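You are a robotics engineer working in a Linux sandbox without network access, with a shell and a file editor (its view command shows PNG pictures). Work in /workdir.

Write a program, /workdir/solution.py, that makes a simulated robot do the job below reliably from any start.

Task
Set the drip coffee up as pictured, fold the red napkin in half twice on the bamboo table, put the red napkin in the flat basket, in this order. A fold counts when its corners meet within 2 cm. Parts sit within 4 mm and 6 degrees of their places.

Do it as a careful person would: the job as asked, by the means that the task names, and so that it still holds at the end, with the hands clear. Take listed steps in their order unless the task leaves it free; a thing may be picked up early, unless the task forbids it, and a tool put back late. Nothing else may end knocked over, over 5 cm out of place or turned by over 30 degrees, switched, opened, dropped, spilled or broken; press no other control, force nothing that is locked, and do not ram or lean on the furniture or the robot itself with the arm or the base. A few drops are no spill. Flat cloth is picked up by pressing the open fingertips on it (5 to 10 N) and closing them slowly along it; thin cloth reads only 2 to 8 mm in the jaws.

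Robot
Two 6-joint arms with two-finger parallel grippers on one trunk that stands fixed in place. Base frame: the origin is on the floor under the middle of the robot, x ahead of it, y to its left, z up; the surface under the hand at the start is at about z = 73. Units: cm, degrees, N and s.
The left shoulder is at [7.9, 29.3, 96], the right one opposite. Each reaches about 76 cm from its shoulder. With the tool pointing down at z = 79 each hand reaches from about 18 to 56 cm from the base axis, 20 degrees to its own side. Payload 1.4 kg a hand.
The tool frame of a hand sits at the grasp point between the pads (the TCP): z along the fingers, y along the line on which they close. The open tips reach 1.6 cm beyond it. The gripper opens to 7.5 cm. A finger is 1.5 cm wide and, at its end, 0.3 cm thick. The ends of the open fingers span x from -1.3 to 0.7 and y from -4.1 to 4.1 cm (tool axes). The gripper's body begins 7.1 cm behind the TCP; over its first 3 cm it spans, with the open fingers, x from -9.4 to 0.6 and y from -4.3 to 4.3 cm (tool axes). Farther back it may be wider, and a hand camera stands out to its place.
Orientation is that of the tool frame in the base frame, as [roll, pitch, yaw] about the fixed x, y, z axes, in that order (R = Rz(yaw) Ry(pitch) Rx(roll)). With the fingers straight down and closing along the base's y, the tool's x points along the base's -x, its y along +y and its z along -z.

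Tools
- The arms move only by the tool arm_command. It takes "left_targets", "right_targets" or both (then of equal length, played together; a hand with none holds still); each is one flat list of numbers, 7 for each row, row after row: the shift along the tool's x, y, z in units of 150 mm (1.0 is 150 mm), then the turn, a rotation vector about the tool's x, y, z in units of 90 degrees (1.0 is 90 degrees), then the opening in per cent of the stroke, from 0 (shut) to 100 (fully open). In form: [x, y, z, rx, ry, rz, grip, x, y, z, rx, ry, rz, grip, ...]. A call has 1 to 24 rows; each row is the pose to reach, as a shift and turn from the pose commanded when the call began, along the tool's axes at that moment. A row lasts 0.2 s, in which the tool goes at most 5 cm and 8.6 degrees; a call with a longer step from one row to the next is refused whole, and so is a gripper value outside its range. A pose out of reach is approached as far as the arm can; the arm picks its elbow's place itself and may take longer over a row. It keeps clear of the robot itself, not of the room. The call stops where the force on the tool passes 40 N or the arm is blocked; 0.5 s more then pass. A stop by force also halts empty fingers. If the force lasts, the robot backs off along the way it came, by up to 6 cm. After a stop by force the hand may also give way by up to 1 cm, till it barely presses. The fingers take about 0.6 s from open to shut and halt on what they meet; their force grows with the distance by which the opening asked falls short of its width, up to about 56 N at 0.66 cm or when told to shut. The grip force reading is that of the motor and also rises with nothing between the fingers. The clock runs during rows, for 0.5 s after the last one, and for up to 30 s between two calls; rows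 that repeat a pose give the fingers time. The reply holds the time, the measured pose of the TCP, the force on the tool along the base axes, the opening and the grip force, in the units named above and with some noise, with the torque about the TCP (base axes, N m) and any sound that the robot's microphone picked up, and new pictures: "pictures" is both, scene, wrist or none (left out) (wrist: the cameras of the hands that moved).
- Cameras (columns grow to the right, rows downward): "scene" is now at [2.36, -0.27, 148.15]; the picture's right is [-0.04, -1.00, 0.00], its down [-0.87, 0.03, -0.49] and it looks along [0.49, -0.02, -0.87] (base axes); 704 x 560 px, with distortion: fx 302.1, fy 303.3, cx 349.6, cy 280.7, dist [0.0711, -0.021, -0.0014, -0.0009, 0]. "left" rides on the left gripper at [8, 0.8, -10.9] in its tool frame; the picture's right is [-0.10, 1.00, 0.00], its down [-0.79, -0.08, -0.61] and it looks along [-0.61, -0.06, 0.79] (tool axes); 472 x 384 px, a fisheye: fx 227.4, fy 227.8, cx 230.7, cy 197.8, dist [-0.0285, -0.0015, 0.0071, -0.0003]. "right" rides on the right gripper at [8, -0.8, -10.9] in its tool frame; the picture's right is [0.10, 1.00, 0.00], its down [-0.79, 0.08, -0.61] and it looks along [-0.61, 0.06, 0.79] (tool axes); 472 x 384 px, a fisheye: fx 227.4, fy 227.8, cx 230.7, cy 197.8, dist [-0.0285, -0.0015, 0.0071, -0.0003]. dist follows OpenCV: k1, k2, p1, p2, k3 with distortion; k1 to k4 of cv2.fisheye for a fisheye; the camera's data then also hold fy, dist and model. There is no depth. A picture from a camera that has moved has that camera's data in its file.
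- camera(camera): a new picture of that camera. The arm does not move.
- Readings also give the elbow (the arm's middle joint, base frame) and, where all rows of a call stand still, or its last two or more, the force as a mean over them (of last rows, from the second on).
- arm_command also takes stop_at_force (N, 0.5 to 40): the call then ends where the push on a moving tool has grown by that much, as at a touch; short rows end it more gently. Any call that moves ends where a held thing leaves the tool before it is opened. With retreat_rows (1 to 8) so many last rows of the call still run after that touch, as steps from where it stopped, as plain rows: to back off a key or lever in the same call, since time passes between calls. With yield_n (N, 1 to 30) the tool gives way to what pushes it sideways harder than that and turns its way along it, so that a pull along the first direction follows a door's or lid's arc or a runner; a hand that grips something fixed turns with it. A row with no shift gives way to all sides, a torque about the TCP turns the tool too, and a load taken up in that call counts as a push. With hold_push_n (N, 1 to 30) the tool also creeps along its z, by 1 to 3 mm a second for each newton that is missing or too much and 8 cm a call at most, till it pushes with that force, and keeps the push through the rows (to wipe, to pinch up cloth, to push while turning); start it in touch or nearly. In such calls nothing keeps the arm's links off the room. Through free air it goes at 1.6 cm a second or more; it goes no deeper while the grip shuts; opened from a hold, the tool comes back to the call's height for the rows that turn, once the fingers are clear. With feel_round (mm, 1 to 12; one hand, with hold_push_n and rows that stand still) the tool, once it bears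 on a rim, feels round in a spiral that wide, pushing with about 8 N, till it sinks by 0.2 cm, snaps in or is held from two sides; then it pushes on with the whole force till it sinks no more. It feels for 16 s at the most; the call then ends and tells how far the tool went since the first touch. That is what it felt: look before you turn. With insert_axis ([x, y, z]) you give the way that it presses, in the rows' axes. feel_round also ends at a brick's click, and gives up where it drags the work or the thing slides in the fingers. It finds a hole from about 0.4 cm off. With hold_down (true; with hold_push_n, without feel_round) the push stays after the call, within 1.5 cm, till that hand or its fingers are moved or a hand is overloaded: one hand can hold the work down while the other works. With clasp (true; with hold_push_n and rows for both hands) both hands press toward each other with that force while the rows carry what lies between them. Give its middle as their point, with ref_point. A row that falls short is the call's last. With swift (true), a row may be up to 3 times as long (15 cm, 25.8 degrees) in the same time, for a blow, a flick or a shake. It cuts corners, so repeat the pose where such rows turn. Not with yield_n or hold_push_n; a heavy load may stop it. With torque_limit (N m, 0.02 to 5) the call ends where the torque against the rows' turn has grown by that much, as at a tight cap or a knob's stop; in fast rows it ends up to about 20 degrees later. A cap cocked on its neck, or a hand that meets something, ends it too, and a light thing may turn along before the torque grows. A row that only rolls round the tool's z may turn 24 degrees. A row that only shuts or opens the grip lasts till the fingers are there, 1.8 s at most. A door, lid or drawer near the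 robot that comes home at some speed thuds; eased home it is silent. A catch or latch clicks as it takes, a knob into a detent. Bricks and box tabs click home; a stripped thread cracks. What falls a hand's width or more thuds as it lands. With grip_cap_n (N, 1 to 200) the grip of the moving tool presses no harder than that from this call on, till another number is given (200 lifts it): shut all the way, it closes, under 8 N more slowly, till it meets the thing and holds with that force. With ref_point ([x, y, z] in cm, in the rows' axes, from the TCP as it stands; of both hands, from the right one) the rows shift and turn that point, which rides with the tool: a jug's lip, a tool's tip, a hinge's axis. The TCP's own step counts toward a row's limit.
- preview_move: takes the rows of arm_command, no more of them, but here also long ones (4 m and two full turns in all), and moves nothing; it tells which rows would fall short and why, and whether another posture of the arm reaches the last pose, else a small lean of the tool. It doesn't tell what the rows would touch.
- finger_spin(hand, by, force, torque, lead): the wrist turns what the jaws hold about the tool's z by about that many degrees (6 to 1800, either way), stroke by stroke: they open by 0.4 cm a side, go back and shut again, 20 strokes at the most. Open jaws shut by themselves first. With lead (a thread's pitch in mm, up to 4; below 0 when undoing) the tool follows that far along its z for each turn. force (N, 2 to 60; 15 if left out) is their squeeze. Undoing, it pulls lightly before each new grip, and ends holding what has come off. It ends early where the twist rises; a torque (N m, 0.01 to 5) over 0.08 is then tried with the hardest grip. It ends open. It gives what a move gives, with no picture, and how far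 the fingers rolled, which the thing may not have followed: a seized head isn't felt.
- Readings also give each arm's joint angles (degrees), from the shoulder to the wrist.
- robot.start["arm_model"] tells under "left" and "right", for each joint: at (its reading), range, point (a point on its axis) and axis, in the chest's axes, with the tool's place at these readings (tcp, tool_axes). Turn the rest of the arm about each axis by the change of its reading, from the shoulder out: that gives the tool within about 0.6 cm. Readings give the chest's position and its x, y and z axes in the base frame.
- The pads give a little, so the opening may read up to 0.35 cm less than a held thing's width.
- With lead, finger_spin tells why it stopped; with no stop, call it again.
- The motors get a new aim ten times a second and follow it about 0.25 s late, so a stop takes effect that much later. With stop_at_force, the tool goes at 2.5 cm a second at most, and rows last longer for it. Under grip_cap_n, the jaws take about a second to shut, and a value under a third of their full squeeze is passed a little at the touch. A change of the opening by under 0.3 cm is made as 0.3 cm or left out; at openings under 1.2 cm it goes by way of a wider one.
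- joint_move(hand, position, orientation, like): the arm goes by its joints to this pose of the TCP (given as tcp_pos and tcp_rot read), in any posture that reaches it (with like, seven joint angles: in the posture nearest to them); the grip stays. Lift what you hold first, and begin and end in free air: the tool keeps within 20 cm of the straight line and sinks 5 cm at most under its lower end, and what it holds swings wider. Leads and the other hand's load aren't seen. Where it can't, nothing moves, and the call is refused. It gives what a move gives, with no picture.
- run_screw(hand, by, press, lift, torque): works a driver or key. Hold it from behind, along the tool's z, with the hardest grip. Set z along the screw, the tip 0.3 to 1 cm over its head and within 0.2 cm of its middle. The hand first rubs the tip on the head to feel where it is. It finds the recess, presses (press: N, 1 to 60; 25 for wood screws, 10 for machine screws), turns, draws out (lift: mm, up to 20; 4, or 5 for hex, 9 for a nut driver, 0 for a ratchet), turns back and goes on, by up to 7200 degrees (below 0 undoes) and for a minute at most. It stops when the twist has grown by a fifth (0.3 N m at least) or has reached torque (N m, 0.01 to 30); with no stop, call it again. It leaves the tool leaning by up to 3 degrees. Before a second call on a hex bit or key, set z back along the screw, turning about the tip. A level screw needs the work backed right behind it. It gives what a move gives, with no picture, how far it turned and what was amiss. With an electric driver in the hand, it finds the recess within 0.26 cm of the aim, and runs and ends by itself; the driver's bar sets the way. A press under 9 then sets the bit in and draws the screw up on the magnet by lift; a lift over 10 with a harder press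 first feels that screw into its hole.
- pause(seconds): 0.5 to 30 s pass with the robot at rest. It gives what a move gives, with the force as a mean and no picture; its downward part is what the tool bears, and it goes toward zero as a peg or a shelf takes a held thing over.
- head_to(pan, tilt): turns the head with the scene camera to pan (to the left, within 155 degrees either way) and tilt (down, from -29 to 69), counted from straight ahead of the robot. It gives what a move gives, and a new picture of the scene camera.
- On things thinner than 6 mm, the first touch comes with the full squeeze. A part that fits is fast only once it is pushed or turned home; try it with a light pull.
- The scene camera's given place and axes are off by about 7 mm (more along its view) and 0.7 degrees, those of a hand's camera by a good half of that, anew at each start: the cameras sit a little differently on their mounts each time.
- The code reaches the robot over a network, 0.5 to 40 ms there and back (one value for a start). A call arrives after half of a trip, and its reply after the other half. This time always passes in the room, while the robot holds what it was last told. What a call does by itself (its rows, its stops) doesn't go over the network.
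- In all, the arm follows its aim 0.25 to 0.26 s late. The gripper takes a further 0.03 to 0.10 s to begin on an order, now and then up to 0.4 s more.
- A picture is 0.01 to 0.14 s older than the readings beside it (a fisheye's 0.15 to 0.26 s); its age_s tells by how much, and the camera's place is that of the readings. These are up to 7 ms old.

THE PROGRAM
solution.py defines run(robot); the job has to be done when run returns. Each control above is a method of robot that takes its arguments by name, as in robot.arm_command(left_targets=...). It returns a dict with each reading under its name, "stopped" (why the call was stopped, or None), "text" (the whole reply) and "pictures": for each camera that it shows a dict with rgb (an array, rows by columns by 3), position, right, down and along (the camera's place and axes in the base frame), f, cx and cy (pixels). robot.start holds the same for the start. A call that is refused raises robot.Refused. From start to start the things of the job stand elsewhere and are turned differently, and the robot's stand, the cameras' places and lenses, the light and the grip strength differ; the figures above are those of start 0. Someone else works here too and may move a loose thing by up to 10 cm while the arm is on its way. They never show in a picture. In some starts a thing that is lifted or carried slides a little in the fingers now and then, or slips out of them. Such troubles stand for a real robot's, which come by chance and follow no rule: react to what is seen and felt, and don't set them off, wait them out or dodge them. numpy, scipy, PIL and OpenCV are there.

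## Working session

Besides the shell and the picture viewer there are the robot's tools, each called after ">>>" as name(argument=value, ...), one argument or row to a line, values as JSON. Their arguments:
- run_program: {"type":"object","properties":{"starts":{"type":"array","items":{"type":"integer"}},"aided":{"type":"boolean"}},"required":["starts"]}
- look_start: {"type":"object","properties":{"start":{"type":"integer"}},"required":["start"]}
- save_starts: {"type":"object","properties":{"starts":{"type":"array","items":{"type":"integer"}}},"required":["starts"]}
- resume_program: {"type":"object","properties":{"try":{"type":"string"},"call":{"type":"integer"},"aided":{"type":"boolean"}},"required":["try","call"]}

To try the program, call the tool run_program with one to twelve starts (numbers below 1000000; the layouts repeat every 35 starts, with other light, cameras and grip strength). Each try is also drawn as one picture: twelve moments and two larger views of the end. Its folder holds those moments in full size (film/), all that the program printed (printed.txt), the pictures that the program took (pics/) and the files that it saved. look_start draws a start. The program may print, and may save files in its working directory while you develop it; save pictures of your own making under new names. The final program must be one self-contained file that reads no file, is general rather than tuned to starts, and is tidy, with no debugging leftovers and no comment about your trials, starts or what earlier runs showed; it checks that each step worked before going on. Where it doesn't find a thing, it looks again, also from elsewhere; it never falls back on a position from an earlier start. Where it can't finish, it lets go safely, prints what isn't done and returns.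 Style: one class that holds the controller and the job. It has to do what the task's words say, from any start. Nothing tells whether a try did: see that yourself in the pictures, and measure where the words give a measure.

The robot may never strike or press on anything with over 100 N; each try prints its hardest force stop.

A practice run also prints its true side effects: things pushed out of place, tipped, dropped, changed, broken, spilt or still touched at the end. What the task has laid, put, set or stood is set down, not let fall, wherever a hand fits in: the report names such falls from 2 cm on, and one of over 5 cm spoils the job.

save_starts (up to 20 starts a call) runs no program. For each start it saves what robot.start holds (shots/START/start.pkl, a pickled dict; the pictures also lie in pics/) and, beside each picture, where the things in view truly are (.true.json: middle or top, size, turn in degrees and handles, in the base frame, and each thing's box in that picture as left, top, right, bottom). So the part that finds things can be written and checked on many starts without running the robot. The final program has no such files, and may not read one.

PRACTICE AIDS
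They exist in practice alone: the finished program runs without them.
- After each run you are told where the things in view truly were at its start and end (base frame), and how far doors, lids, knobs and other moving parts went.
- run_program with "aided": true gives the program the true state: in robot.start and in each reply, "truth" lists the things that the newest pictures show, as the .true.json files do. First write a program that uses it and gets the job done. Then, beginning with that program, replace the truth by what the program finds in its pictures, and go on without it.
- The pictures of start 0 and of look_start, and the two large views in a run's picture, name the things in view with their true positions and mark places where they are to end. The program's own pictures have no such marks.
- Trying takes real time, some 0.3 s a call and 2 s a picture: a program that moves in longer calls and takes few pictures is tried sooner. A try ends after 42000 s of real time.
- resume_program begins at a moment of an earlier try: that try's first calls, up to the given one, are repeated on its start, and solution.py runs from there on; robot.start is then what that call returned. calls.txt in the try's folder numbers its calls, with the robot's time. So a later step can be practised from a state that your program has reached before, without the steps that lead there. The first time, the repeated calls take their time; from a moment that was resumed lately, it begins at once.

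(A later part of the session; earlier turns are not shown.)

```bash
cd /workdir
cat src/60_coffee.py
```

```text
    # ------------------------------------------------------------ the coffee

    def off_seat(self, name, aside=(0, 0, 0)):
        """A part's distance from its place, or from a spot aside of it, level and in height, and its tilt."""
        miss = invert(shift(*aside) @ seat(name, self.poses())) @ self.pose(name)
        return norm(miss[:2, 3]), miss[2, 3], np.degrees(np.arccos(min(miss[2, 2], 1)))

    def sunk(self, name):
        """Whether the press has dipped into the cup, where little of it shows."""
        if name != 'press' or 'phin' not in self.anchor:
            return False
        level, height, _ = self.off_seat(name)
        return level < 1.5 and height < STACKING[name][2] + 0.8

    def between_pads(self, hand, name, x):
        held = invert(self.tool(hand, x)) @ self.pose(name, x)
        return np.array([carry(held, [0, 0, GRIPS[name][1] + 1])[1] / 0.06, held[1, 2] / np.radians(0.7)])

    def holds(self, hand, width):
        return abs(self.reading[hand + '_finger_gap'] - width) < 0.7

    def withdraw(self, hand, rise, **options):
        """Draws a hand back from a thing: upward, and along the fingers where they lean."""
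        start = self.tool(hand)
        back = -start[:3, 2] * [1, 1, 0]
        self.go(hand, shift(*(back * rise * 0.7)) @ shift(z=rise) @ start, speed=1.5, **options)

    def grasp(self, name, hand, grip, width, above):
        """Comes down on a thing and closes the fingers on it; grip gives the hand's pose from the thing's."""
        def goal(rise=0.0):
            return shift(z=rise) @ grip(self.pose(name))

        self.park('left' if hand == 'right' else 'right')
        planned = self.pose(name)[:3, 3]
        self.travel(hand, goal(above), gap=opening(width), look=True)
        if name in self.missed or norm(self.pose(name)[:3, 3] - planned) > 1.5:
            raise RuntimeError(f'the {name} has been moved')
        self.go(hand, goal(above), goal(0.3), speed=1.5, look=True)
        for _ in range(5):
            if name not in self.missed and (abs(goal() - self.tool(hand))[:3, 3] < [0.2, 0.2, 0.3]).all():
                break
            self.nudge(hand, goal(), look=True)
        if name in self.missed or norm((goal() - self.tool(hand))[:3, 3]) > 0.7:
            raise RuntimeError(f'the {name} is not between the fingers')
        self.fingers(hand, width + 0.5, 2, grip_cap_n=GRIP_FORCE)
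        self.fingers(hand, 0, 1, grip_cap_n=GRIP_FORCE)
        if not self.holds(hand, width):
            raise RuntimeError(f'the fingers missed the {name}')

    def take(self, name, hand, lean, yaw):
        """Grips a part and lifts it a little."""
        width, height = GRIPS[name]
        self.grasp(name, hand, lambda pose: grip_pose(name, pose[:3, 3], yaw, lean), width, HEIGHTS[name] - height + 3)
        self.origin = self.pose(name)[:3, 3], yaw
        self.forget(name, 1, [0.15, 0.15, 0.03, 1.5, 1.5, 0])
        self.learn(lambda x: self.between_pads(hand, name, x), hand, name)
        self.hand_over(name, hand)
        self.go(hand, shift(z=2) @ self.tool(hand), speed=1.0, look=True)

    def holding_at(self, hand, foot, yaw):
        """The hand's pose that has the held part upright at foot."""
        back = invert(self.load(hand)[1])
        return shift(*foot) @ turn(2, yaw + 90 - heading(back[:2, 1])) @ back

    def let_go(self, name, hand, rest):
        """Opens the fingers on a part that should come to rest at the given pose, and looks at it."""
        self.fingers(hand, GRIPS[name][0] + 0.5, 3)
        self.put(name, rest, [0.12, 0.12, 0.1, 1.5, 1.5, 0])
        self.missed.discard(name)
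        self.fingers(hand, min(GRIPS[name][0] + 1.3, STROKE), 2, look=True)
        self.withdraw(hand, HEIGHTS[name] - GRIPS[name][1] + 2, look=True)

    def set_down(self, name, hand, yaw):
        """Brings the held part over its place, lowers it in and lets go.

        The hand's camera tells least how far away the part is, so further tries aim a little nearer and farther.
        """
        depth, aside = STACKING[name][2], np.zeros(3)

        def over(rise):
            return self.holding_at(hand, seat(name, self.poses())[:3, 3] + aside + [0, 0, rise], yaw)

        def step(rise, wiggle=0.0):
            for support in supports(name):
                self.loosen(support, 0.02 + wiggle / 5, 0.15)
            self.nudge(hand, over(rise), wiggle, look=True)
            return self.off_seat(name, aside)[:2]

        self.travel(hand, over(depth + 2), supports(name), speed=2.0, look=True)
        if 'server' in self.missed:
            self.survey()
            self.travel(hand, over(depth + 2), supports(name), speed=2.0, look=True)
        for attempt, farther in enumerate((0, -0.2, 0.2, 0, -0.4, 0.4)):
            aside = farther * turn(2, yaw)[:3, 0]
            level, height, _ = self.off_seat(name, aside)
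            for _ in range(7):
                if level < 0.1 and depth + 0.15 < height < depth + 1.0:
                    break
                level, height = step(max(depth + 0.6, height - 0.7))
            stalls = 0
            while height > (0.5 if name == 'press' else 0.15) and stalls < (1 if height < 0.3 else 3):
                before = height
                level, height = step(max(height - 0.9, -0.2), (0.2 + 0.04 * attempt) * stalls)
                stalls += height > before - 0.12
            if height < max(0.35, depth / 4):
                break
            self.go(hand, shift(z=max(depth + 1 - height, 0.8)) @ self.tool(hand), speed=0.7, look=True)
        else:
            raise RuntimeError(f'the {name} does not go into its place')
        self.let_go(name, hand, seat(name, self.poses()))

    def stand(self, name, hand, foot, yaw):
        """Stands a held part on a free spot."""
        self.travel(hand, self.holding_at(hand, foot + [0, 0, 1.5], yaw), speed=2.0, look=True)
        for _ in range(5):
            if self.pose(name)[2, 3] > foot[2] + 0.15:
                self.nudge(hand, self.holding_at(hand, foot, yaw), look=True)
        self.let_go(name, hand, shift(*self.pose(name)[:2, 3], foot[2]))

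    def set_aside(self, name):
        foot, hand, lean, yaw_up, yaw_down = plan_aside(name, self.poses(), self.cloth, self.edge)
        self.take(name, hand, lean, yaw_up)
        self.stand(name, hand, foot, yaw_down)

    def slide_server(self, way, hand, width, grip):
        """Grips a ring of the empty server and slides it over the table."""
        self.grasp('server', hand, lambda pose: pose @ grip, width, 4)
        self.put('server', way[-1], [0.8, 0.8, 0.02, 0.1, 0.1, 5])
        self.go(hand, *(pose @ grip for pose in way[1:]), speed=0.7)
        self.fingers(hand, opening(width))
        self.withdraw(hand, 4, look=True)
        self.survey()

    def make_room(self):
        """Brings the empty server's rings within easy reach; the part nearest to it may have to give way."""
        for _ in range(3):
            poses = self.poses()
            merit = seating_merit(poses)
            slide = plan_slide(poses, self.cloth, merit + 0.6 if merit > 0 else 2) if merit < 2.8 else None
            if slide:
                self.slide_server(*slide)
            elif merit > 0:
                return
            else:
                self.set_aside(min(STACKING, key=lambda name: norm((poses[name] - poses['server'])[:3, 3])))
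        if seating_merit(self.poses()) < 0:
            raise RuntimeError('the server is out of reach')

    def place(self, name):
        def plan():
            return plan_part(name, self.poses(), seat(name, self.poses())[:3, 3])

        merit, hand, lean, yaw_up, yaw_down = plan()
        if merit < 0:
            self.set_aside(name)
            merit, hand, lean, yaw_up, yaw_down = plan()
        if merit < 0:
            raise RuntimeError(f'there is no room to handle the {name}')
        self.take(name, hand, lean, yaw_up)
        self.set_down(name, hand, yaw_down)
        level, height, tilt = self.off_seat(name)
        if level > 0.3 or abs(height) > 0.35 or tilt > 4 or name in self.missed:
            raise RuntimeError(f'the {name} does not sit in its place')
        self.placed.append(name)
```

```bash
cd /workdir; cat src/50_class.py; cat src/80_run.py
```

```text
# ---------------------------------------------------------------- the controller and the job

# The filter's blocks of six numbers, each with its mean and standard deviation at the start. A joint's
# error is an offset, a sag under its load, a lag behind its last motion, and a play that any move renews.
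ARM_ERRORS = {'offset': ([0] * 6, [1.5, 1.5, 1.5, 2, 2, 3]),
              'sag': ([0, 0.03, 0.1, 0.8, 0.8, 0], [0, 0.12, 0.25, 0.7, 0.7, 0.2]),
              'lag': ([0.12, 0.03, 0.03, 0, 0.05, 0.05], [0.06, 0.05, 0.06, 0.06, 0.07, 0.05]),
              'play': ([0] * 6, [0.07, 0.08, 0.1, 0.2, 0.25, 0.15]),
              'mount': ([0] * 6, [0.25, 0.25, 0.45, 0.4, 0.4, 0.4])}
BLOCKS = {'scene': ([0] * 6, [0.7, 0.7, 1.0, 0.7, 0.7, 0.7]), 'glance': ([0] * 6, [0.08] * 6),
          **{(hand, kind): prior for hand in SIDE for kind, prior in ARM_ERRORS.items()},
          **{name: ([0] * 6, [0] * 6) for name in (*RINGS, 'napkin')}}
SLOT = {key: slice(6 * i, 6 * i + 6) for i, key in enumerate(BLOCKS)}
# The share of a thing's edges that a picture has to show for it to count as seen.
SEEN = {'server': 0.47, 'phin': 0.5, 'lid': 0.55, 'tea': 0.5, 'press': 0.5, 'pot': 0.45, 'tumbler': 0.4,
        'basket': 0.45, 'napkin': 0.55}
# The score that a search's find has to reach.
FOUND = {'server': 0.5, 'phin': 0.35, 'lid': 0.45, 'tea': 0.18, 'press': 0.38, 'pot': 0.25, 'tumbler': 0.24, 'basket': 0.38}


class Job:
    """A step that can't be done raises RuntimeError; the job then lets go, looks again and tries anew."""

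    def __init__(self, robot):
        self.robot, self.reading = robot, robot.start
        self.x = np.concatenate([mean for mean, _ in BLOCKS.values()]).astype(float)
        self.spread = np.diag(np.concatenate([sigma for _, sigma in BLOCKS.values()]) ** 2)
        self.anchor, self.holder, self.fixtures, self.missed = {}, {}, {'table': shift(z=TABLE)}, set(FOUND)
        self.aim = {hand: self.read(hand) for hand in SIDE}
        self.gap = {hand: self.reading[hand + '_finger_gap'] for hand in SIDE}
        self.q = {hand: joints(hand, self.read(hand)) for hand in SIDE}
        self.loads = {hand: joint_loads(hand, self.q[hand]) for hand in SIDE}
        self.sense = {hand: np.zeros(6) for hand in SIDE}
        self.mount = {hand: invert(self.read(hand)) @ camera_pose(robot.start['pictures'][hand]) for hand in SIDE}
        self.pictures, self.placed, self.adrift, self.tilts = {}, [], set(), {}
        self.cloth = self.corners = self.edge = self.origin = None
        self.yaw = 0.0

    # ------------------------------------------------------------ the belief

    def read(self, hand):
        roll, pitch, yaw = self.reading[hand + '_tcp_rot']
        return shift(*self.reading[hand + '_tcp_pos']) @ turn(2, yaw) @ turn(1, pitch) @ turn(0, roll)

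    def joint_errors(self, hand, x, loads):
        offset, sag, lag, play = (x[SLOT[hand, kind]] for kind in ('offset', 'sag', 'lag', 'play'))
        return offset + sag * loads - lag * self.sense[hand] + play

    def tool(self, hand, x=None):
        """Where the hand truly is."""
        x = self.x if x is None else x
        return links(hand, self.q[hand] + self.joint_errors(hand, x, self.loads[hand]))[-1]

    def tools(self):
        return {hand: self.tool(hand) for hand in SIDE}

    def reading_for(self, hand, pose):
        """What the hand reads when it truly is at pose."""
        q = joints(hand, pose)
        q -= self.joint_errors(hand, self.x, joint_loads(hand, q))
        return links(hand, np.clip(q, JOINT_LOW + 1, JOINT_HIGH - 1))[-1]

    def eye(self, camera, x=None):
        x = self.x if x is None else x
        if camera == 'scene':
            return self.pictures['scene']['pose'] @ twist(x[SLOT['scene']] + x[SLOT['glance']])
        return self.tool(camera, x) @ self.mount[camera] @ twist(x[SLOT[camera, 'mount']])

    def pose(self, name, x=None):
        x = self.x if x is None else x
        local = self.anchor[name] @ twist(x[SLOT[name]])
        return self.tool(self.holder[name], x) @ local if self.holder.get(name) else local

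    def poses(self):
        return {**self.fixtures, **{name: self.pose(name) for name in self.anchor}}

    def columns(self, *owners):
        """The filter's entries that belong to these things, hands or cameras."""
        owners += ('glance',) * ('scene' in owners) + tuple(self.holder.get(owner) for owner in owners)
        return [i for key, slot in SLOT.items() if (key if isinstance(key, str) else key[0]) in owners
                for i in range(slot.start, slot.stop)]

    def learn(self, miss, *owners):
        """Updates the filter with the knowledge that miss(x) is a standard normal error."""
        prior = self.x
        for _ in range(3):
            value, slope = derive(miss, self.x, self.columns(*owners))
            gain = np.linalg.solve(slope @ self.spread @ slope.T + np.eye(len(value)), slope @ self.spread).T
            before, self.x = self.x, prior - gain @ (value - slope @ (self.x - prior))
            if abs(self.x - before).max() < 0.3:
                break
        rest = np.eye(len(prior)) - gain @ slope
        self.spread = rest @ self.spread @ rest.T + gain @ gain.T

    def forget(self, key, kept, sigma):
        """Keeps only a share of what is known of a block, and adds new doubt."""
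        slot, kept = SLOT[key], np.broadcast_to(kept, 6)
        self.x[slot] *= kept
        self.spread[slot] *= kept[:, None]
        self.spread[:, slot] *= kept
        self.spread[slot, slot] += np.diag(np.square(sigma))

    def put(self, name, pose, sigma):
        self.anchor[name], self.holder[name] = pose, None
        self.forget(name, 0, sigma)

    def loosen(self, name, slide, angle):
        """Allows for a thing's having moved: over its support, or between the pads."""
        if self.holder[name]:
            lever = invert(self.anchor[name]) @ shift(*PAD)
            slope = derive(lambda v: untwist(lever @ twist(v) @ invert(lever)), np.zeros(6), range(6))[1]
            slope *= [slide, 0.005, slide, angle / 10, angle, angle / 10]
            self.spread[SLOT[name], SLOT[name]] += slope @ slope.T
        elif self.pose(name)[2, 3] > TABLE + 0.6:
            self.forget(name, 1, [slide / 2, slide / 2, slide / 2, angle, angle, 0])
        else:
            self.forget(name, 1, [slide, slide, 0, 0, 0, angle])

    def hand_over(self, name, holder):
        """Lets a thing ride with a hand from now on, or with none."""
        def local(x):
            return (invert(self.tool(holder, x)) if holder else np.eye(4)) @ self.pose(name, x)

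        anchor, change = local(self.x), np.eye(len(self.x))
        change[SLOT[name]] = derive(lambda x: untwist(invert(anchor) @ local(x)), self.x, self.columns(name, holder))[1]
        self.spread = change @ self.spread @ change.T
        self.x[SLOT[name]] = 0
        self.anchor[name], self.holder[name] = anchor, holder

    def note(self, reply):
        self.reading = reply
        for hand in SIDE:
            q = joints(hand, self.read(hand))
            moved, self.q[hand] = q - self.q[hand], q
            if abs(moved).max() > 0.12:
                self.loads[hand] = joint_loads(hand, q)
                self.sense[hand] = np.clip(self.sense[hand] + moved / 0.2, -1, 1)
                kept = np.exp(-abs(moved) / 1.0 - 0.1)
                self.forget((hand, 'play'), kept, np.sqrt(1 - kept ** 2) * ARM_ERRORS['play'][1])
                self.forget((hand, 'offset'), 1, np.full(6, 0.015 * np.sqrt(abs(moved).max())))
                for name in (name for name, holder in self.holder.items() if holder == hand):
                    self.loosen(name, 0.02 + 0.003 * abs(moved).max(), 0.2 + 0.03 * abs(moved).max())

    # ------------------------------------------------------------ looking

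    def develop(self, camera, picture):
        picture = self.pictures[camera] = dict(picture, planes=colour_planes(picture['rgb']))
        if camera == 'scene':
            picture.update(pose=camera_pose(picture), clear=np.ones(picture['planes'].shape[:2], np.float32))
            self.forget('glance', 0, BLOCKS['glance'][1])
        else:
            tool = invert(self.eye(camera)) @ self.tool(camera)
            picture['clear'] = hand_mask(picture, tool, self.reading[camera + '_finger_gap'])
        picture['tint'] = table_tint(picture)
        return picture

    def register(self, picture, relative, edges_at, enough, *owners):
        """Fits edges whose pose in the camera's frame is relative(x), and learns from them if enough are found."""
        guess = relative(self.x)
        slope = derive(lambda x: untwist(invert(guess) @ relative(x)), self.x, self.columns(*owners))[1]
        pose, share, evidence = fit_edges(picture, guess, slope @ self.spread @ slope.T, edges_at)
        if share >= enough:
            self.learn(lambda x: evidence[0] @ untwist(invert(pose) @ relative(x)) - evidence[1], *owners)
        return share >= enough

    def see_fingers(self, hand, picture):
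        """Learns from the fingers' outline how the camera sits on the hand."""
        picture = dict(picture, planes=colour_planes(picture['rgb']), clear=np.ones(picture['rgb'].shape[:2], 'f4'))
        edges = finger_edges(self.reading[hand + '_finger_gap'])
        return self.register(picture, lambda x: invert(self.mount[hand] @ twist(x[SLOT[hand, 'mount']])),
                             lambda _: edges, 0.6, hand)

    def see(self, camera, name):
        """Looks for a thing in a camera's last picture: True if seen, False if it isn't there, None if unsure."""
        picture, eye, poses = self.pictures[camera], self.eye(camera), self.poses()

        def edges_at(pose):
            edges = unhidden_edges(name, {**poses, name: eye @ pose}, eye[:3, 3])
            if len(edges) == 0:
                return edges
            return edges[sample(picture['clear'], project(picture, carry(pose, edges[:, :3]))) > 0.9]

        def relative(x):
            return invert(self.eye(camera, x)) @ self.pose(name, x)

        guess = relative(self.x)
        shown, whole = len(edges_at(guess)), len(thing_edges(name, invert(guess)[:3, 3]))
        if shown < max(10, 0.3 * whole):
            return None
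        if self.register(picture, relative, edges_at, SEEN[name], camera, name):
            return True
        if name in self.placed or self.sunk(name) or shown < 0.6 * whole and not self.holder[name]:
            return None
        spread = self.spread.copy()
        self.loosen(name, 0.8, 6)
        if self.register(picture, relative, edges_at, SEEN[name] + 0.1, camera, name):
            return True
        self.spread = spread
        return False

    def observe(self, camera, picture):
        """Updates the belief from a picture."""
        self.develop(camera, picture)
        for name in SEEN:
            seen = self.see(camera, name) if name in self.anchor else None
            if seen is not None:
                self.missed = self.missed - {name} if seen else self.missed | {name}

    def search(self, camera, strictness=1.0):
        """Searches the table in a camera's last picture for the missed things; tells whether all are found."""
        for name in FOUND:
            if name not in self.missed or self.holder.get(name):
                continue
            others = {other: self.pose(other) for other in self.anchor.keys() - self.missed - set(self.placed)}
            for score, pose in find_on_table(self.pictures[camera], self.eye(camera), name):
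                middle = np.append(carry(pose, [0, 0, 0.6]), 1.0)
                if score > FOUND[name] * strictness and middle[0] > (self.edge or 0) - 3 and all(
                        distance(middle, *other) > 0 for other in others.items() if other[0] in FOUND):
                    self.put(name, pose, [1, 1, 0.02, 0.1, 0.1, 3])
                    if self.see(camera, name) or strictness == 1:
                        self.missed.discard(name)
                        break
            for part in self.placed if name == 'server' else []:
                self.put(part, seat(part, self.poses()), [0.5, 0.5, 0.1, 1.5, 1.5, 0])
        return not self.missed & {name for name in FOUND if not self.holder.get(name)}

    def survey(self):
        """Parks the hands and finds what is not where it was thought to be: with the scene camera, then with a hand's."""
        for pan, tilt, aside in ((-6, 58, 0), (-14, 62, 5), (4, 54, 8)):
            for hand in sorted(SIDE, key=lambda hand: self.read(hand)[0, 3]):
                self.park(hand, aside)
            self.note(self.robot.head_to(pan=pan, tilt=tilt))
            self.observe('scene', self.reading['pictures']['scene'])
            if self.search('scene'):
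                return
        for x, y in [] if self.load('right') else itertools.product((28, 42), (-35, -18, 0)):
            self.travel('right', tool_pose([x, y, 96], heading(outward('right', [x, y]))), look=True)
            if self.search('right', 0.7):
                return
        raise RuntimeError('not found: ' + ', '.join(sorted(self.missed)))

    # ------------------------------------------------------------ moving

    def play(self, rows, look=False, **options):
        """Sends rows of (commanded pose, opening in cm) for one or both hands; tells whether all of them ran."""
        count = len(next(iter(rows.values())))
        for first in range(0, count, 24):
            targets = {}
            for hand, line in rows.items():
                back = invert(self.aim[hand])
                targets[hand + '_targets'] = [
                    float(value) for pose, gap in line[first:first + 24]
                    for value in (*untwist(back @ pose) / np.repeat([15, 90], 3), np.clip(100 * gap / STROKE, 0, 100))]
            last = first + 24 >= count
            self.note(self.robot.arm_command(pictures='wrist' if look and last else 'none', **targets, **options))
            cut = self.reading['stopped'] or 'out of reach' in self.reading['text']
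            for hand, line in rows.items():
                self.aim[hand], self.gap[hand] = line[first:first + 24][-1]
                if cut or 'hold_push_n' in options:
                    self.aim[hand] = self.read(hand)
                    self.adrift.add(hand)
            for name, holder in self.holder.items():
                if holder and self.gap[holder] == 0 and not self.holds(holder, GRIPS[name][0]):
                    self.hand_over(name, None)
                    self.put(name, shift(*self.pose(name)[:2, 3], TABLE), [2, 2, 0.02, 0.1, 0.1, 3])
                    self.missed.add(name)
                    raise RuntimeError(f'the {name} slipped out of the fingers')
            if cut:
                return False
        for hand in rows if look else []:
            self.observe(hand, self.reading['pictures'][hand])
        return True

    def settle(self, hand):
        """Makes the commanded pose known again after a call that left it unknown. For free air only."""
        if hand in self.adrift:
            self.aim[hand] = self.read(hand)
            with contextlib.suppress(self.robot.Refused):
                self.note(self.robot.joint_move(hand=hand, position=self.reading[hand + '_tcp_pos'],
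                                                orientation=self.reading[hand + '_tcp_rot'],
                                                like=self.reading[hand + '_joint angles']))
                self.adrift.discard(hand)

    def glide(self, ways, gap=None, speed=3.0, look=False, rest=0, **options):
        """Moves hands together through commanded poses, easing into and out of each."""
        rows = {hand: [] for hand in ways}
        for leg in range(len(next(iter(ways.values())))):
            ends = {hand: ([self.aim[hand]] + way)[leg:leg + 2] for hand, way in ways.items()}
            if all(abs(a - b).max() < 1e-3 for a, b in ends.values()):
                continue
            cruise = max(steps_between(a, b, speed, 2.7 * speed) for a, b in ends.values())
            pace = np.minimum(1, (np.minimum(np.arange(cruise + 2), np.arange(cruise + 2)[::-1]) + 1) / 3)
            pace = pace if cruise > 1 else np.ones(1)
            for hand, (a, b) in ends.items():
                rows[hand] += [blend(a, b, share) for share in np.cumsum(pace) / pace.sum()]
        for hand, line in rows.items():
            line += [ways[hand][-1]] * max(rest, 2 * look, len(line) == 0)
        return self.play({hand: [(pose, self.gap[hand] if gap is None else gap) for pose in line]
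                          for hand, line in rows.items()}, look, **options)

    def go(self, hand, *poses, **options):
        """Moves a hand through true poses."""
        return self.glide({hand: [self.reading_for(hand, pose) for pose in poses]}, **options)

    def nudge(self, hand, pose, wiggle=0.0, **options):
        """Corrects a hand by what it lacks of a true pose nearby, so that friction is made up for.

        The command never lies more than a light push under the hand. A wiggle circles round it on the way.
        """
        wanted = self.reading_for(hand, pose)
        lead = untwist(invert(wanted) @ self.aim[hand] @ invert(self.tool(hand)) @ pose)
        lead *= np.repeat([min(1, 1.0 / (norm(lead[:3]) + 1e-9)), min(1, 1.0 / (norm(lead[3:]) + 1e-9))], 3)
        aim = wanted @ twist(lead)
        aim[2, 3] = max(aim[2, 3], self.read(hand)[2, 3] - 1.1)
        if wiggle:
            phases = np.linspace(0, np.pi, 22)
            way = [shift(*wiggle * np.sin(a) ** 0.5 * turn(2, np.degrees(6 * a))[:2, 0]) @ aim for a in phases[:-1]]
            return self.play({hand: [(pose, self.gap[hand]) for pose in way + [aim] * 3]}, **options)
        return self.glide({hand: [aim]}, **{'speed': 0.7, **options})

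    def load(self, hand):
        for name, holder in self.holder.items():
            if holder == hand:
                return name, invert(self.tool(hand)) @ self.pose(name)
        return None

    def travel(self, hand, goal, spared=(), **options):
        """Takes a hand to a true pose, over whatever stands between."""
        gap = max(self.reading[hand + '_finger_gap'], options.get('gap') or 0)
        way, _ = plan_route(hand, self.tools(), goal, gap, self.poses(), spared, self.load(hand))
        if hand in self.adrift or options.get('gap', STROKE) < gap - 0.1:
            self.go(hand, way.pop(0))
            self.settle(hand)
        if not self.go(hand, *way, **options):
            raise RuntimeError('the arm did not get to where it was sent')

    def park(self, hand, aside=0):
        """Takes a hand out of the scene camera's way; what it holds stays upright."""
        goal = tool_pose([22 - aside / 2, -(41 + aside) * SIDE[hand], 100], -20 * SIDE[hand])
        if self.load(hand):
            lean = np.degrees(np.arccos(-self.tool(hand)[2, 2]))
            goal = tool_pose([28, -(50 + aside) * SIDE[hand], 93], -40 * SIDE[hand], lean)
        if norm((self.tool(hand) - goal)[:3, 3]) > 3.5:
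            self.travel(hand, goal)

    def fingers(self, hand, gap, rows=3, **options):
        line = [(self.aim[hand], value) for value in np.linspace(self.reading[hand + '_finger_gap'], gap, rows + 1)[1:]]
        return self.play({hand: line + line[-1:] * 2}, **options)

    # ------------------------------------------------------------ the whole job

    def release(self):
        """Sets down what the hands hold, and lets go."""
        pinching = [hand for hand in SIDE if self.holds_cloth(hand)]
        if pinching:
            for hand in pinching:
                self.settle(hand)
            drop = min(clearance([self.tool(hand)], 0, self.poses()) for hand in pinching) - 2
            self.glide({hand: [shift(z=-max(drop, 0)) @ self.aim[hand]] for hand in pinching}, speed=1.5)
        for hand in SIDE:
            if self.load(hand):
                name = self.load(hand)[0]
                self.go(hand, shift(z=STACKING[name][2] + 1.5) @ self.tool(hand), speed=1.0)
                self.stand(name, hand, *self.origin)
            elif self.gap[hand] == 0:
                self.fingers(hand, min(self.reading[hand + '_finger_gap'] + 2, STROKE))
                self.withdraw(hand, 3)

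    def attempt(self, step, *arguments):
        """Does a step of the job; after a trouble it lets go, looks and tries again. Tells whether it is done."""
        for tries in range(6):
            try:
                if tries:
                    self.release()
                    self.survey()
                step(*arguments)
                return True
            except (RuntimeError, self.robot.Refused) as trouble:
                print(trouble)
        return False

    def begin(self):
        self.find_napkin()
        self.fixtures['card'] = shift(*self.pose('server')[:3, 3]) @ CARD

    def finish(self):
        self.release()
        for hand in sorted(SIDE, key=lambda hand: self.read(hand)[0, 3]):
            self.park(hand)

    def run(self):
        for hand in SIDE:
            self.see_fingers(hand, self.robot.start['pictures'][hand])
        steps = [('finding the things', self.begin), ('making room', self.make_room),
                 *((f'setting up the {name}', self.place, name) for name in STACKING),
                 ('folding the napkin', self.fold), ('putting the napkin in the basket', self.stow)]
        while steps and self.attempt(*steps[0][1:]):
            del steps[0]
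        for _ in range(2):
            with contextlib.suppress(RuntimeError, self.robot.Refused):
                self.finish()
        print('Not done: ' + ', '.join(words for words, *_ in steps) if steps else 'Done.')


def run(robot):
    Job(robot).run()
```

```bash
cd /workdir; cat tmp/dbg.py; grep -n -E '^>>|FAILED' runs/042_start846/out.txt | head -20; awk '/>> the pot is not between/{exit} {a[NR]=$0} END{for(i=NR-45;i<=NR;i++)print a[i]}' runs/042_start846/out.txt | cut -c1-190
```

```text
# ======== DEBUG WRAPPER (development only)
import pickle, time, sys, traceback, copy
np.set_printoptions(precision=2, suppress=True, linewidth=220)
NM = {'server': 'coffee server', 'basket': 'flat basket', 'phin': 'phin cup', 'tea': 'small tea cup', 'pot': 'milk pot', 'lid': 'phin lid', 'press': 'phin press', 'tumbler': 'small tumbler'}
_fit = fit_edges
SHARES = []
def fit_edges(*a):
    r = _fit(*a); SHARES.append(r[1]); return r
class Dbg(Job):
    def __init__(s, robot):
        s.f = open('out.txt', 'w'); s.pk = open('log.pkl', 'wb'); s.truth = {}; s.n = 0; s.nobs = 0; s.t0 = time.time()
        Job.__init__(s, robot); s.take_truth(robot.start)
    def P(s, *a): print(*a, file=s.f, flush=True)
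    def take_truth(s, r):
        for t in r.get('truth') or []: s.truth[t['name']] = t
    def where(s): return '>'.join(f.name for f in traceback.extract_stack() if f.name in Job.__dict__ and f.name not in ('run', 'note', 'play', 'glide', 'attempt', 'place', 'step', 'observe', 'go', 'fold', 'stow', 'glance'))[-60:]
    def state(s): return copy.deepcopy({k: v for k, v in s.__dict__.items() if k not in ('robot', 'f', 'pk', 'pictures', 'reading')} | {'reading': {k: v for k, v in s.reading.items() if k not in ('pictures', 'text')}})
    def note(s, r):
        s.n += 1; s.take_truth(r); Job.note(s, r)
    def play(s, rows, look=False, **o):
        try: return Job.play(s, rows, look, **o)
        finally: s.report(rows)
    def report(s, rows):
        r = s.reading
        for h in rows:
            s.P('#%d t%.0f w%.0f' % (s.n, r['clock'], time.time() - s.t0), s.where(), h[0], len(rows[h]), s.tool(h)[:3, 3], 'lag', (s.read(h) - s.aim[h])[:3, 3], 'F', r[h + '_force'], 'gap', r[h + '_finger_gap'], r[h + '_finger_force'], (r['stopped'] or ''.join(str(v) for k, v in r.items() if 'out of reach' in k))[:90])
    def see(s, c, name):
        k = len(SHARES); r = Job.see(s, c, name)
        if SHARES[k:]: s.line += ' %s%s%s' % (name[:3], {True: ':', False: '!', None: '?'}[r], '/'.join('%d' % (100 * v) for v in SHARES[k:]))
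        return r
    def observe(s, c, p):
        pickle.dump(dict(i=s.nobs, n=s.n, where=s.where(), cam=c, pic={k: v for k, v in p.items() if k != 'rgb'}, png=cv2.imencode('.png', p['rgb'])[1], state=s.state()), s.pk); s.pk.flush()
        s.line = ''; r = Job.observe(s, c, p); extra = ''
        for name in STACKING:
            if name in s.anchor and name not in s.placed and all(n in s.anchor for n in supports(name)):
                d = s.pose(name)[:3, 3] - seat(name, s.poses())[:3, 3]; extra = ' | %s off %s tilt %.1f' % (name, d, s.off_seat(name)[2])
                sup = STACKING[name][0]
                if NM[name] in s.truth and NM[sup] in s.truth:
                    def mid(n): return carry(s.pose(n), [0, 0, {'server': .95}.get(n) or max(b[2] for b in BODIES[n]) / 2])
                    extra += ' ERR %s ttilt %s' % (mid(name) - mid(sup) - np.subtract(s.truth[NM[name]]['centre'], s.truth[NM[sup]]['centre']), s.truth[NM[name]].get('tilt'))
                break
        s.P('  obs%d' % s.nobs, c[0], s.line, extra); s.nobs += 1
        return r
def run(robot):
    j = Dbg(robot); import builtins
    def pr(*a, **k):
        if 'file' not in k: j.P('>>', *a)
        else: builtins.print(*a, **k)
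    globals()['print'] = pr
    try: j.run()
    except (Exception, KeyboardInterrupt):
        j.P(traceback.format_exc()); print(traceback.format_exc()[-100:])
    j.P('END', j.n, time.process_time())
138:>> the pot is not between the fingers
155:>> the pot is not between the fingers
172:>> the pot is not between the fingers
189:>> the pot is not between the fingers
206:>> the pot is not between the fingers
223:>> the pot is not between the fingers
224:FAILED place pot
443:>> the fingers did not catch the napkin
719:>> Done.
#53 t117 w484 set_down>nudge r 6 [ 56.44 -18.65  87.69] lag [0.01 0.06 0.41] F [-0.5, -0.3, 1.0] gap 1.18 32.1 
#54 t120 w492 set_down>let_go>fingers r 5 [ 56.34 -18.69  87.15] lag [-0.09  0.03 -0.13] F [-0.5, -0.3, 0.0] gap 1.79 0.0 
  obs41 r  ser:98 phi:76  | press off [-0.  0. -0.] tilt 0.0 ERR [ 0.1  0.  -0. ] ttilt 0
#55 t121 w498 set_down>let_go>fingers r 4 [ 56.44 -18.67  87.22] lag [ 0.02  0.05 -0.06] F [0.2, -0.6, -0.5] gap 2.55 0.0 
  obs42 r  ser:100 phi:81  | press off [-0.  0. -0.] tilt 0.0 ERR [ 0.09  0.   -0.  ] ttilt 0
#56 t124 w507 set_down>let_go>withdraw r 7 [ 55.64 -18.85  89.96] lag [ 0.04  0.02 -0.54] F [0.3, 0.4, 0.4] gap 2.55 0.0 
  obs43 r  ser:100 lid:92 tea:77 pot:61  | lid off [-13.78  -4.33 -13.82] tilt 0.3 ERR [ 0.11 -0.13  0.08] ttilt 0
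#57 t128 w519 take>grasp>travel r 16 [ 42.83 -22.74  81.17] lag [0.1  0.07 0.33] F [-0.1, 0.5, 0.9] gap 3.64 0.0 
  obs44 r  lid:100 tea:73 pot?44  | lid off [-13.78  -4.33 -13.82] tilt 0.3 ERR [ 0.11 -0.13  0.08] ttilt 0
#58 t130 w526 take>grasp r 8 [ 42.87 -22.91  77.04] lag [0.13 0.02 0.26] F [0.8, 0.0, 0.4] gap 3.64 0.0 
  obs45 r  lid:97 tea:71 pot:45  | lid off [-13.78  -4.34 -13.82] tilt 0.3 ERR [ 0.11 -0.13  0.08] ttilt 0
#59 t131 w530 take>grasp>nudge r 3 [ 42.61 -22.95  76.31] lag [0.04 0.01 0.12] F [-0.5, -0.2, 0.2] gap 3.64 0.2 
#60 t133 w534 take>grasp>fingers r 4 [ 42.61 -22.94  76.32] lag [0.04 0.02 0.13] F [0.3, 0.1, -0.6] gap 1.93 0.0 
#61 t134 w539 take>grasp>fingers r 3 [ 42.62 -22.96  76.31] lag [ 0.04 -0.    0.12] F [-0.6, -0.4, 1.0] gap 1.46 33.1 
  obs46 r  ser:92 lid:93 tea:73 pot:60 bas:87  | lid off [-13.95  -4.36 -12.13] tilt 1.4 ERR [ 0.07 -0.15  0.07] ttilt 0
#62 t136 w549 take r 7 [ 42.44 -22.99  78.01] lag [-0.21 -0.05 -0.31] F [-0.4, -0.1, -0.8] gap 1.46 32.7 
  obs47 r  ser:100 phi:77 lid:83  | lid off [ 0.03 -0.38  2.73] tilt 1.0 ERR [0.14 0.03 0.03] ttilt 0
#63 t141 w569 set_down>travel r 22 [ 56.36 -19.03  92.85] lag [-0.07 -0.12  0.09] F [-0.9, -0.5, -0.6] gap 1.46 32.6 
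  obs48 r  ser:98 phi:66 lid:83  | lid off [-0.09 -0.02  1.55] tilt 0.2 ERR [ 0.1  -0.02  0.05] ttilt 1
#64 t143 w578 set_down>nudge r 6 [ 56.19 -18.71  91.66] lag [-0.11 -0.17 -0.4 ] F [-0.4, 0.3, -0.3] gap 1.46 33.3 
  obs49 r  ser:100 phi:71 lid:74  | lid off [0.09 0.05 1.22] tilt 0.2 ERR [0.07 0.05 0.02] ttilt 1
#65 t145 w585 set_down>nudge r 6 [ 56.35 -18.65  91.33] lag [-0.03 -0.15  0.16] F [0.6, 0.8, 0.0] gap 1.46 32.9 
  obs50 r  ser:98 phi:71 lid:80  | lid off [-0.03  0.02  0.24] tilt 0.2 ERR [0.06 0.02 0.04] ttilt 1
#66 t147 w594 set_down>nudge r 6 [ 56.27 -18.67  90.34] lag [-0.03 -0.12  0.07] F [0.7, -0.6, 0.3] gap 1.46 33.0 
  obs51 r  ser:98 phi:76  | lid off [0.06 0.06 0.04] tilt 0.2 ERR [0.24 0.16 0.04] ttilt 1
#67 t148 w601 set_down>nudge r 3 [ 56.34 -18.64  90.14] lag [ 0.01 -0.05  0.29] F [1.0, 0.3, 1.0] gap 1.46 33.5 
#68 t150 w608 set_down>let_go>fingers r 5 [ 56.35 -18.64  89.86] lag [ 0.02 -0.05  0.01] F [-0.5, -0.1, 0.2] gap 2.04 0.0 
  obs52 r  ser:98 phi:67  | lid off [0. 0. 0.] tilt 0.0 ERR [0.09 0.1  0.  ] ttilt 0
#69 t152 w614 set_down>let_go>fingers r 4 [ 56.33 -18.63  89.86] lag [ 0.02 -0.05  0.01] F [-1.1, 0.8, -0.1] gap 2.74 0.1 
  obs53 r  ser:100 phi:68  | lid off [0. 0. 0.] tilt 0.0 ERR [0.09 0.1  0.  ] ttilt 0
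#70 t154 w621 set_down>let_go>withdraw r 7 [ 55.33 -18.85  92.59] lag [-0.14 -0.07 -0.53] F [0.0, -0.2, 0.0] gap 2.74 0.1 
  obs54 r  ser:94 phi:73 tea:85 pot:67 tum?16 bas:64  | pot off [-25.38  -3.99  -1.16] tilt 0.1 ERR [ 0.11 -0.22 -0.01] ttilt 0
#71 t159 w635 take>grasp>travel r 20 [ 34.45 -30.36  82.45] lag [ 0.1  -0.06  0.23] F [0.4, 0.1, 0.4] gap 6.36 0.2 
  obs55 r  ser:90 tea:90 pot:47 tum?15 bas:60  | pot off [-25.37  -3.98  -1.16] tilt 0.1 ERR [ 0.11 -0.22 -0.01] ttilt 0
#72 t162 w642 take>grasp r 9 [ 34.24 -30.61  77.31] lag [ 0.07 -0.07  0.1 ] F [0.2, 0.1, 0.6] gap 6.36 0.1 
  obs56 r  ser:86 tea:57 pot!39/37 tum?18 bas:58  | pot off [-25.37  -3.98  -1.16] tilt 0.1 ERR [ 0.11 -0.21 -0.  ] ttilt 0
#73 t163 w647 take>grasp>nudge r 3 [ 34.05 -30.61  76.79] lag [-0.08 -0.11  0.02] F [-0.6, 0.4, -1.6] gap 6.36 0.0 
  obs57 r  ser:90 tea:68 pot!31/33 tum?16 bas:56  | pot off [-25.37  -3.98  -1.15] tilt 0.1 ERR [ 0.11 -0.21 -0.  ] ttilt 0
#74 t164 w651 take>grasp>nudge r 3 [ 34.21 -30.48  76.8 ] lag [-0.09 -0.09 -0.05] F [-0.4, -0.9, 0.0] gap 6.36 0.2 
  obs58 r  ser:92 tea:68 pot!37/32 tum?20 bas:56  | pot off [-25.37  -3.98  -1.15] tilt 0.1 ERR [ 0.11 -0.21  0.  ] ttilt 0
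#75 t166 w656 take>grasp>nudge r 3 [ 34.22 -30.47  76.8 ] lag [-0.1  -0.08 -0.13] F [1.1, 0.6, 0.7] gap 6.36 0.1 
  obs59 r  ser:90 tea:81 pot!38/42 tum?19 bas:61  | pot off [-25.37  -3.97  -1.15] tilt 0.1 ERR [ 0.11 -0.21  0.  ] ttilt 0
#76 t167 w661 take>grasp>nudge r 3 [ 34.2  -30.44  76.87] lag [-0.15 -0.06 -0.15] F [0.6, -0.4, 0.1] gap 6.36 0.1 
  obs60 r  ser:92 tea:76 pot!32/33 tum?27 bas:56  | pot off [-25.37  -3.97  -1.15] tilt 0.1 ERR [ 0.11 -0.21  0.  ] ttilt 0
#77 t168 w667 take>grasp>nudge r 3 [ 34.23 -30.45  76.94] lag [-0.13 -0.05 -0.09] F [0.2, -0.9, -0.9] gap 6.36 0.0 
```

```bash
cd /workdir/tmp; python3 rp.py 042_start846 pot 2 110 54 55 56r 56 58r 58; grep -n "def colour_planes" -B2 -A22 ../src/30_vision.py; grep -n "def fit_edges" -A62 ../src/30_vision.py
```

```text
29-
30-
31:def colour_planes(rgb):
32-    """Brightness, blueness and redness, all free of the exposure. Overexposed wood is restored from its blue."""
33-    smooth = cv2.GaussianBlur(np.asarray(rgb, np.float32), (0, 0), 0.8)
34-    burnt = np.clip((smooth[..., :2] - 240) / 10, 0, 1) * np.clip((232 - smooth[..., 2:]) / 12, 0, 1)
35-    smooth[..., :2] += burnt * np.maximum(smooth[..., 2:] * [1.47, 1.34] - smooth[..., :2], 0)
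36-    grey = smooth.mean(2)
37-    red, green, blue = np.moveaxis(np.log(smooth + 12), 2, 0)
38-    light = max(float(np.percentile(grey, 85)), 60.0)
39-    return np.dstack([grey / light, blue - (red + green) / 2, red - green])
40-
41-
42-def sample(image, pixels):
43-    pixels = np.asarray(pixels, np.float32)
44-    rows = pixels.reshape(-1, pixels.shape[-2], 2)
45-    parts = [cv2.remap(image, rows[i:i + 30000], None, cv2.INTER_LINEAR) for i in range(0, len(rows), 30000)]
46-    return np.concatenate(parts).reshape(pixels.shape[:-1] + image.shape[2:])
47-
48-
49-def edge_rows(points, along, outward, look):
50-    """Edge points, one a row: place, tangent, outward direction and look."""
51-    parts = [np.broadcast_to(part, (len(points), np.shape(part)[-1])) for part in (points, along, outward, look)]
52-    return np.hstack(parts)
53-
207:def fit_edges(picture, pose, spread, edges_at):
208-    """Fits a thing's pose in the camera's frame, from a guess with covariance spread.
209-
210-    Returns the pose, the share of its edges that were found, and the picture's evidence as a
211-    matrix and a vector whose difference for a twist of that pose is a standard normal error.
212-    """
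213-    guess = pose
214-    pose = shift(*best_offset(picture, pose, edges_at(pose), spread)) @ pose
215-    for span in (5, 4, 3, 2, 2):
216-        edges = edges_at(pose)
217-        if len(edges) < 6:
218-            return pose, 0.0, None
219-        pixels, normals, found = nearest_edges(picture, pose, edges, span)
220-        zoom = picture['f'] / norm(carry(pose, edges[:, :3]), axis=1)
221-        noise = np.hypot(0.25, np.clip(0.3 * edges[:, 13], 0.025, 0.04) * zoom)
222-        for _ in range(2):
223-            miss, slope = derive(
224-                lambda v: ((project(picture, carry(pose @ twist(v), edges[:, :3])) - pixels) * normals).sum(1),
225-                np.zeros(6), range(6))
226-            weight = found / (1 + (miss / (noise * span * 0.6)) ** 2) / noise / np.sqrt(max(found.sum() / 14, 1))
227-            matrix, vector = slope * weight[:, None], -miss * weight
228-            back = untwist(invert(pose) @ guess)
229-            gain = np.linalg.solve(np.eye(6) + spread @ matrix.T @ matrix, spread @ matrix.T)
230-            step = back + gain @ (vector - matrix @ back)
231-            pose, vector, miss = pose @ twist(step), vector - matrix @ step, miss + slope @ step
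232-    basis, matrix = np.linalg.qr(matrix)
233-    return pose, np.mean(found & (abs(miss) < 2.5 * noise)), (matrix, basis.T @ vector)
```

View /workdir/tmp/a.png

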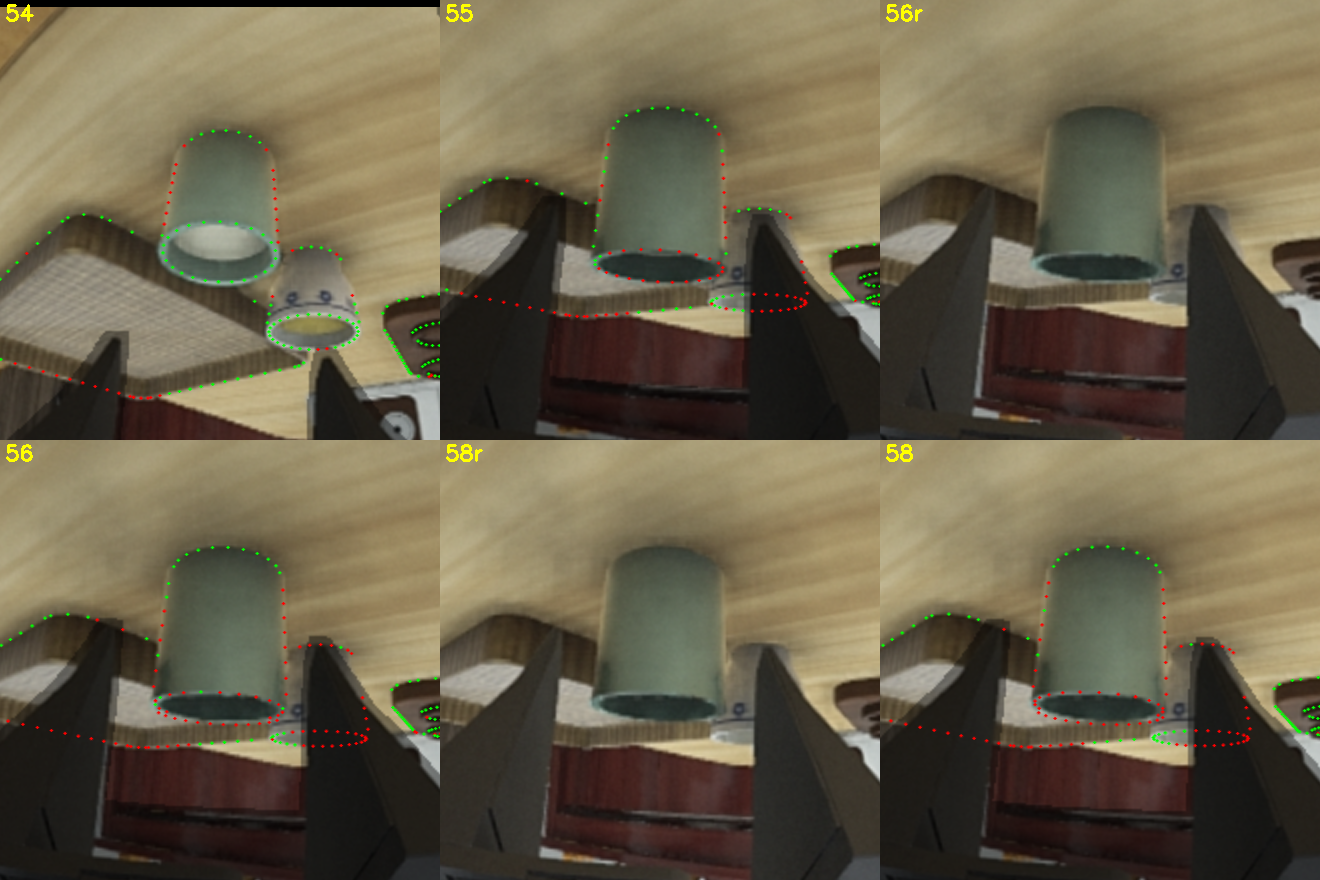

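```bash
cd /workdir; ls runs | cut -c1-3 | uniq -c | tail -22 | tr '\n' ' '; echo; for r in 03[0-9] 04[0-2]; do for d in runs/${r}_*; do grep -q 'COFFEE DONE' $d/out.txt 2>/dev/null && grep -q 'take>grasp' $d/out.txt && { echo -n "${d:5} "; sed '/COFFEE DONE/q' $d/out.txt | grep -o -E '(pot|tea|tum|lid|pre|phi|ser)![0-9/]+' | tr '\n' ' ' | cut -c1-200; echo; }; done; done | grep '!' ; grep -n -E '^>>|FAILED' runs/042_start864/out.txt | head -20
```

```text
      1 026       7 027       7 028       7 029       7 030       8 031      10 032       8 033       8 034       8 035       8 036      12 037      12 038       1 039       1 040      12 041      12 042      12 043      12 044      12 045      12 046      12 047 
036_start705 tum!38/42 tea!23/53 lid!43/29 lid!53/54 lid!53/59 
036_start718 tum!35/43 tum!11/19 tum!13/11 tum!10/11 tum!14/21 tum!9/11 tum!27/27 tum!14/19 tum!8/9 tum!12/8 tum!13/13 tum!11/17 tum!22/22 tum!11/20 tum!22/10 tum!6/10 tum!16/16 tum!12/19 tum!26/25 tum!23/13 tum!1
036_start723 tum!37/41 
036_start724 ser!48/54 ser!52/56 ser!46/50 ser!48/50 ser!49/54 ser!46/53 ser!41/48 
038_start770 pot!41/53 lid!0/0 
038_start772 tea!25/52 tea!40/40 
038_start777 tum!14/17 tum!6/39 
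038_start792 lid!41/53 lid!48/53 lid!36/63 lid!51/17 lid!42/42 lid!50/47 lid!52/0 lid!47/11 lid!50/3 lid!50/47 lid!44/52 lid!52/19 lid!54/54 
038_start799 pre!0/8 pre!0/6 pre!0/5 pre!0/6 pre!0/3 pre!0/6 pre!0/7 
042_start840 lid!0/4 lid!0/0 
042_start846 pot!39/37 pot!31/33 pot!37/32 pot!38/42 pot!32/33 pot!26/26 pot!30/32 pot!35/33 pot!28/30 pot!30/35 pot!41/41 pot!36/38 pot!27/32 pot!29/38 pot!33/35 pot!33/30 pot!41/47 pot!32/37 pot!37/33 pot!38/41 
042_start854 tea!44/44 tea!33/33 
042_start858 tum!20/49 tum!33/36 pot!44/51 tum!10/43 lid!53/52 tea!39/56 tea!16/55 tea!43/58 
042_start864 ser!39/44 ser!42/49 ser!46/44 ser!40/49 ser!39/35 ser!35/37 ser!41/48 ser!31/35 ser!23/36 ser!36/37 ser!31/34 ser!40/42 ser!40/41 ser!38/35 ser!36/34 ser!40/36 ser!40/40 ser!34/42 ser!43/48 tum!38/36 
042_start869 phi!5/12 phi!1/17 
042_start874 tea!41/35 
20:>> the server is not between the fingers
37:>> the server is not between the fingers
54:>> the server is not between the fingers
59:>> the server has been moved
64:>> the server has been moved
69:>> the server has been moved
70:FAILED make_room
225:>> the pot does not sit in its place
247:>> there is no room to handle the pot
271:>> there is no room to handle the pot
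295:>> there is no room to handle the pot
319:>> there is no room to handle the pot
343:>> there is no room to handle the pot
344:FAILED place pot
797:>>                                               ^^^^^^^^^^^^^^^^^^^^^^^^^^^^^^
```

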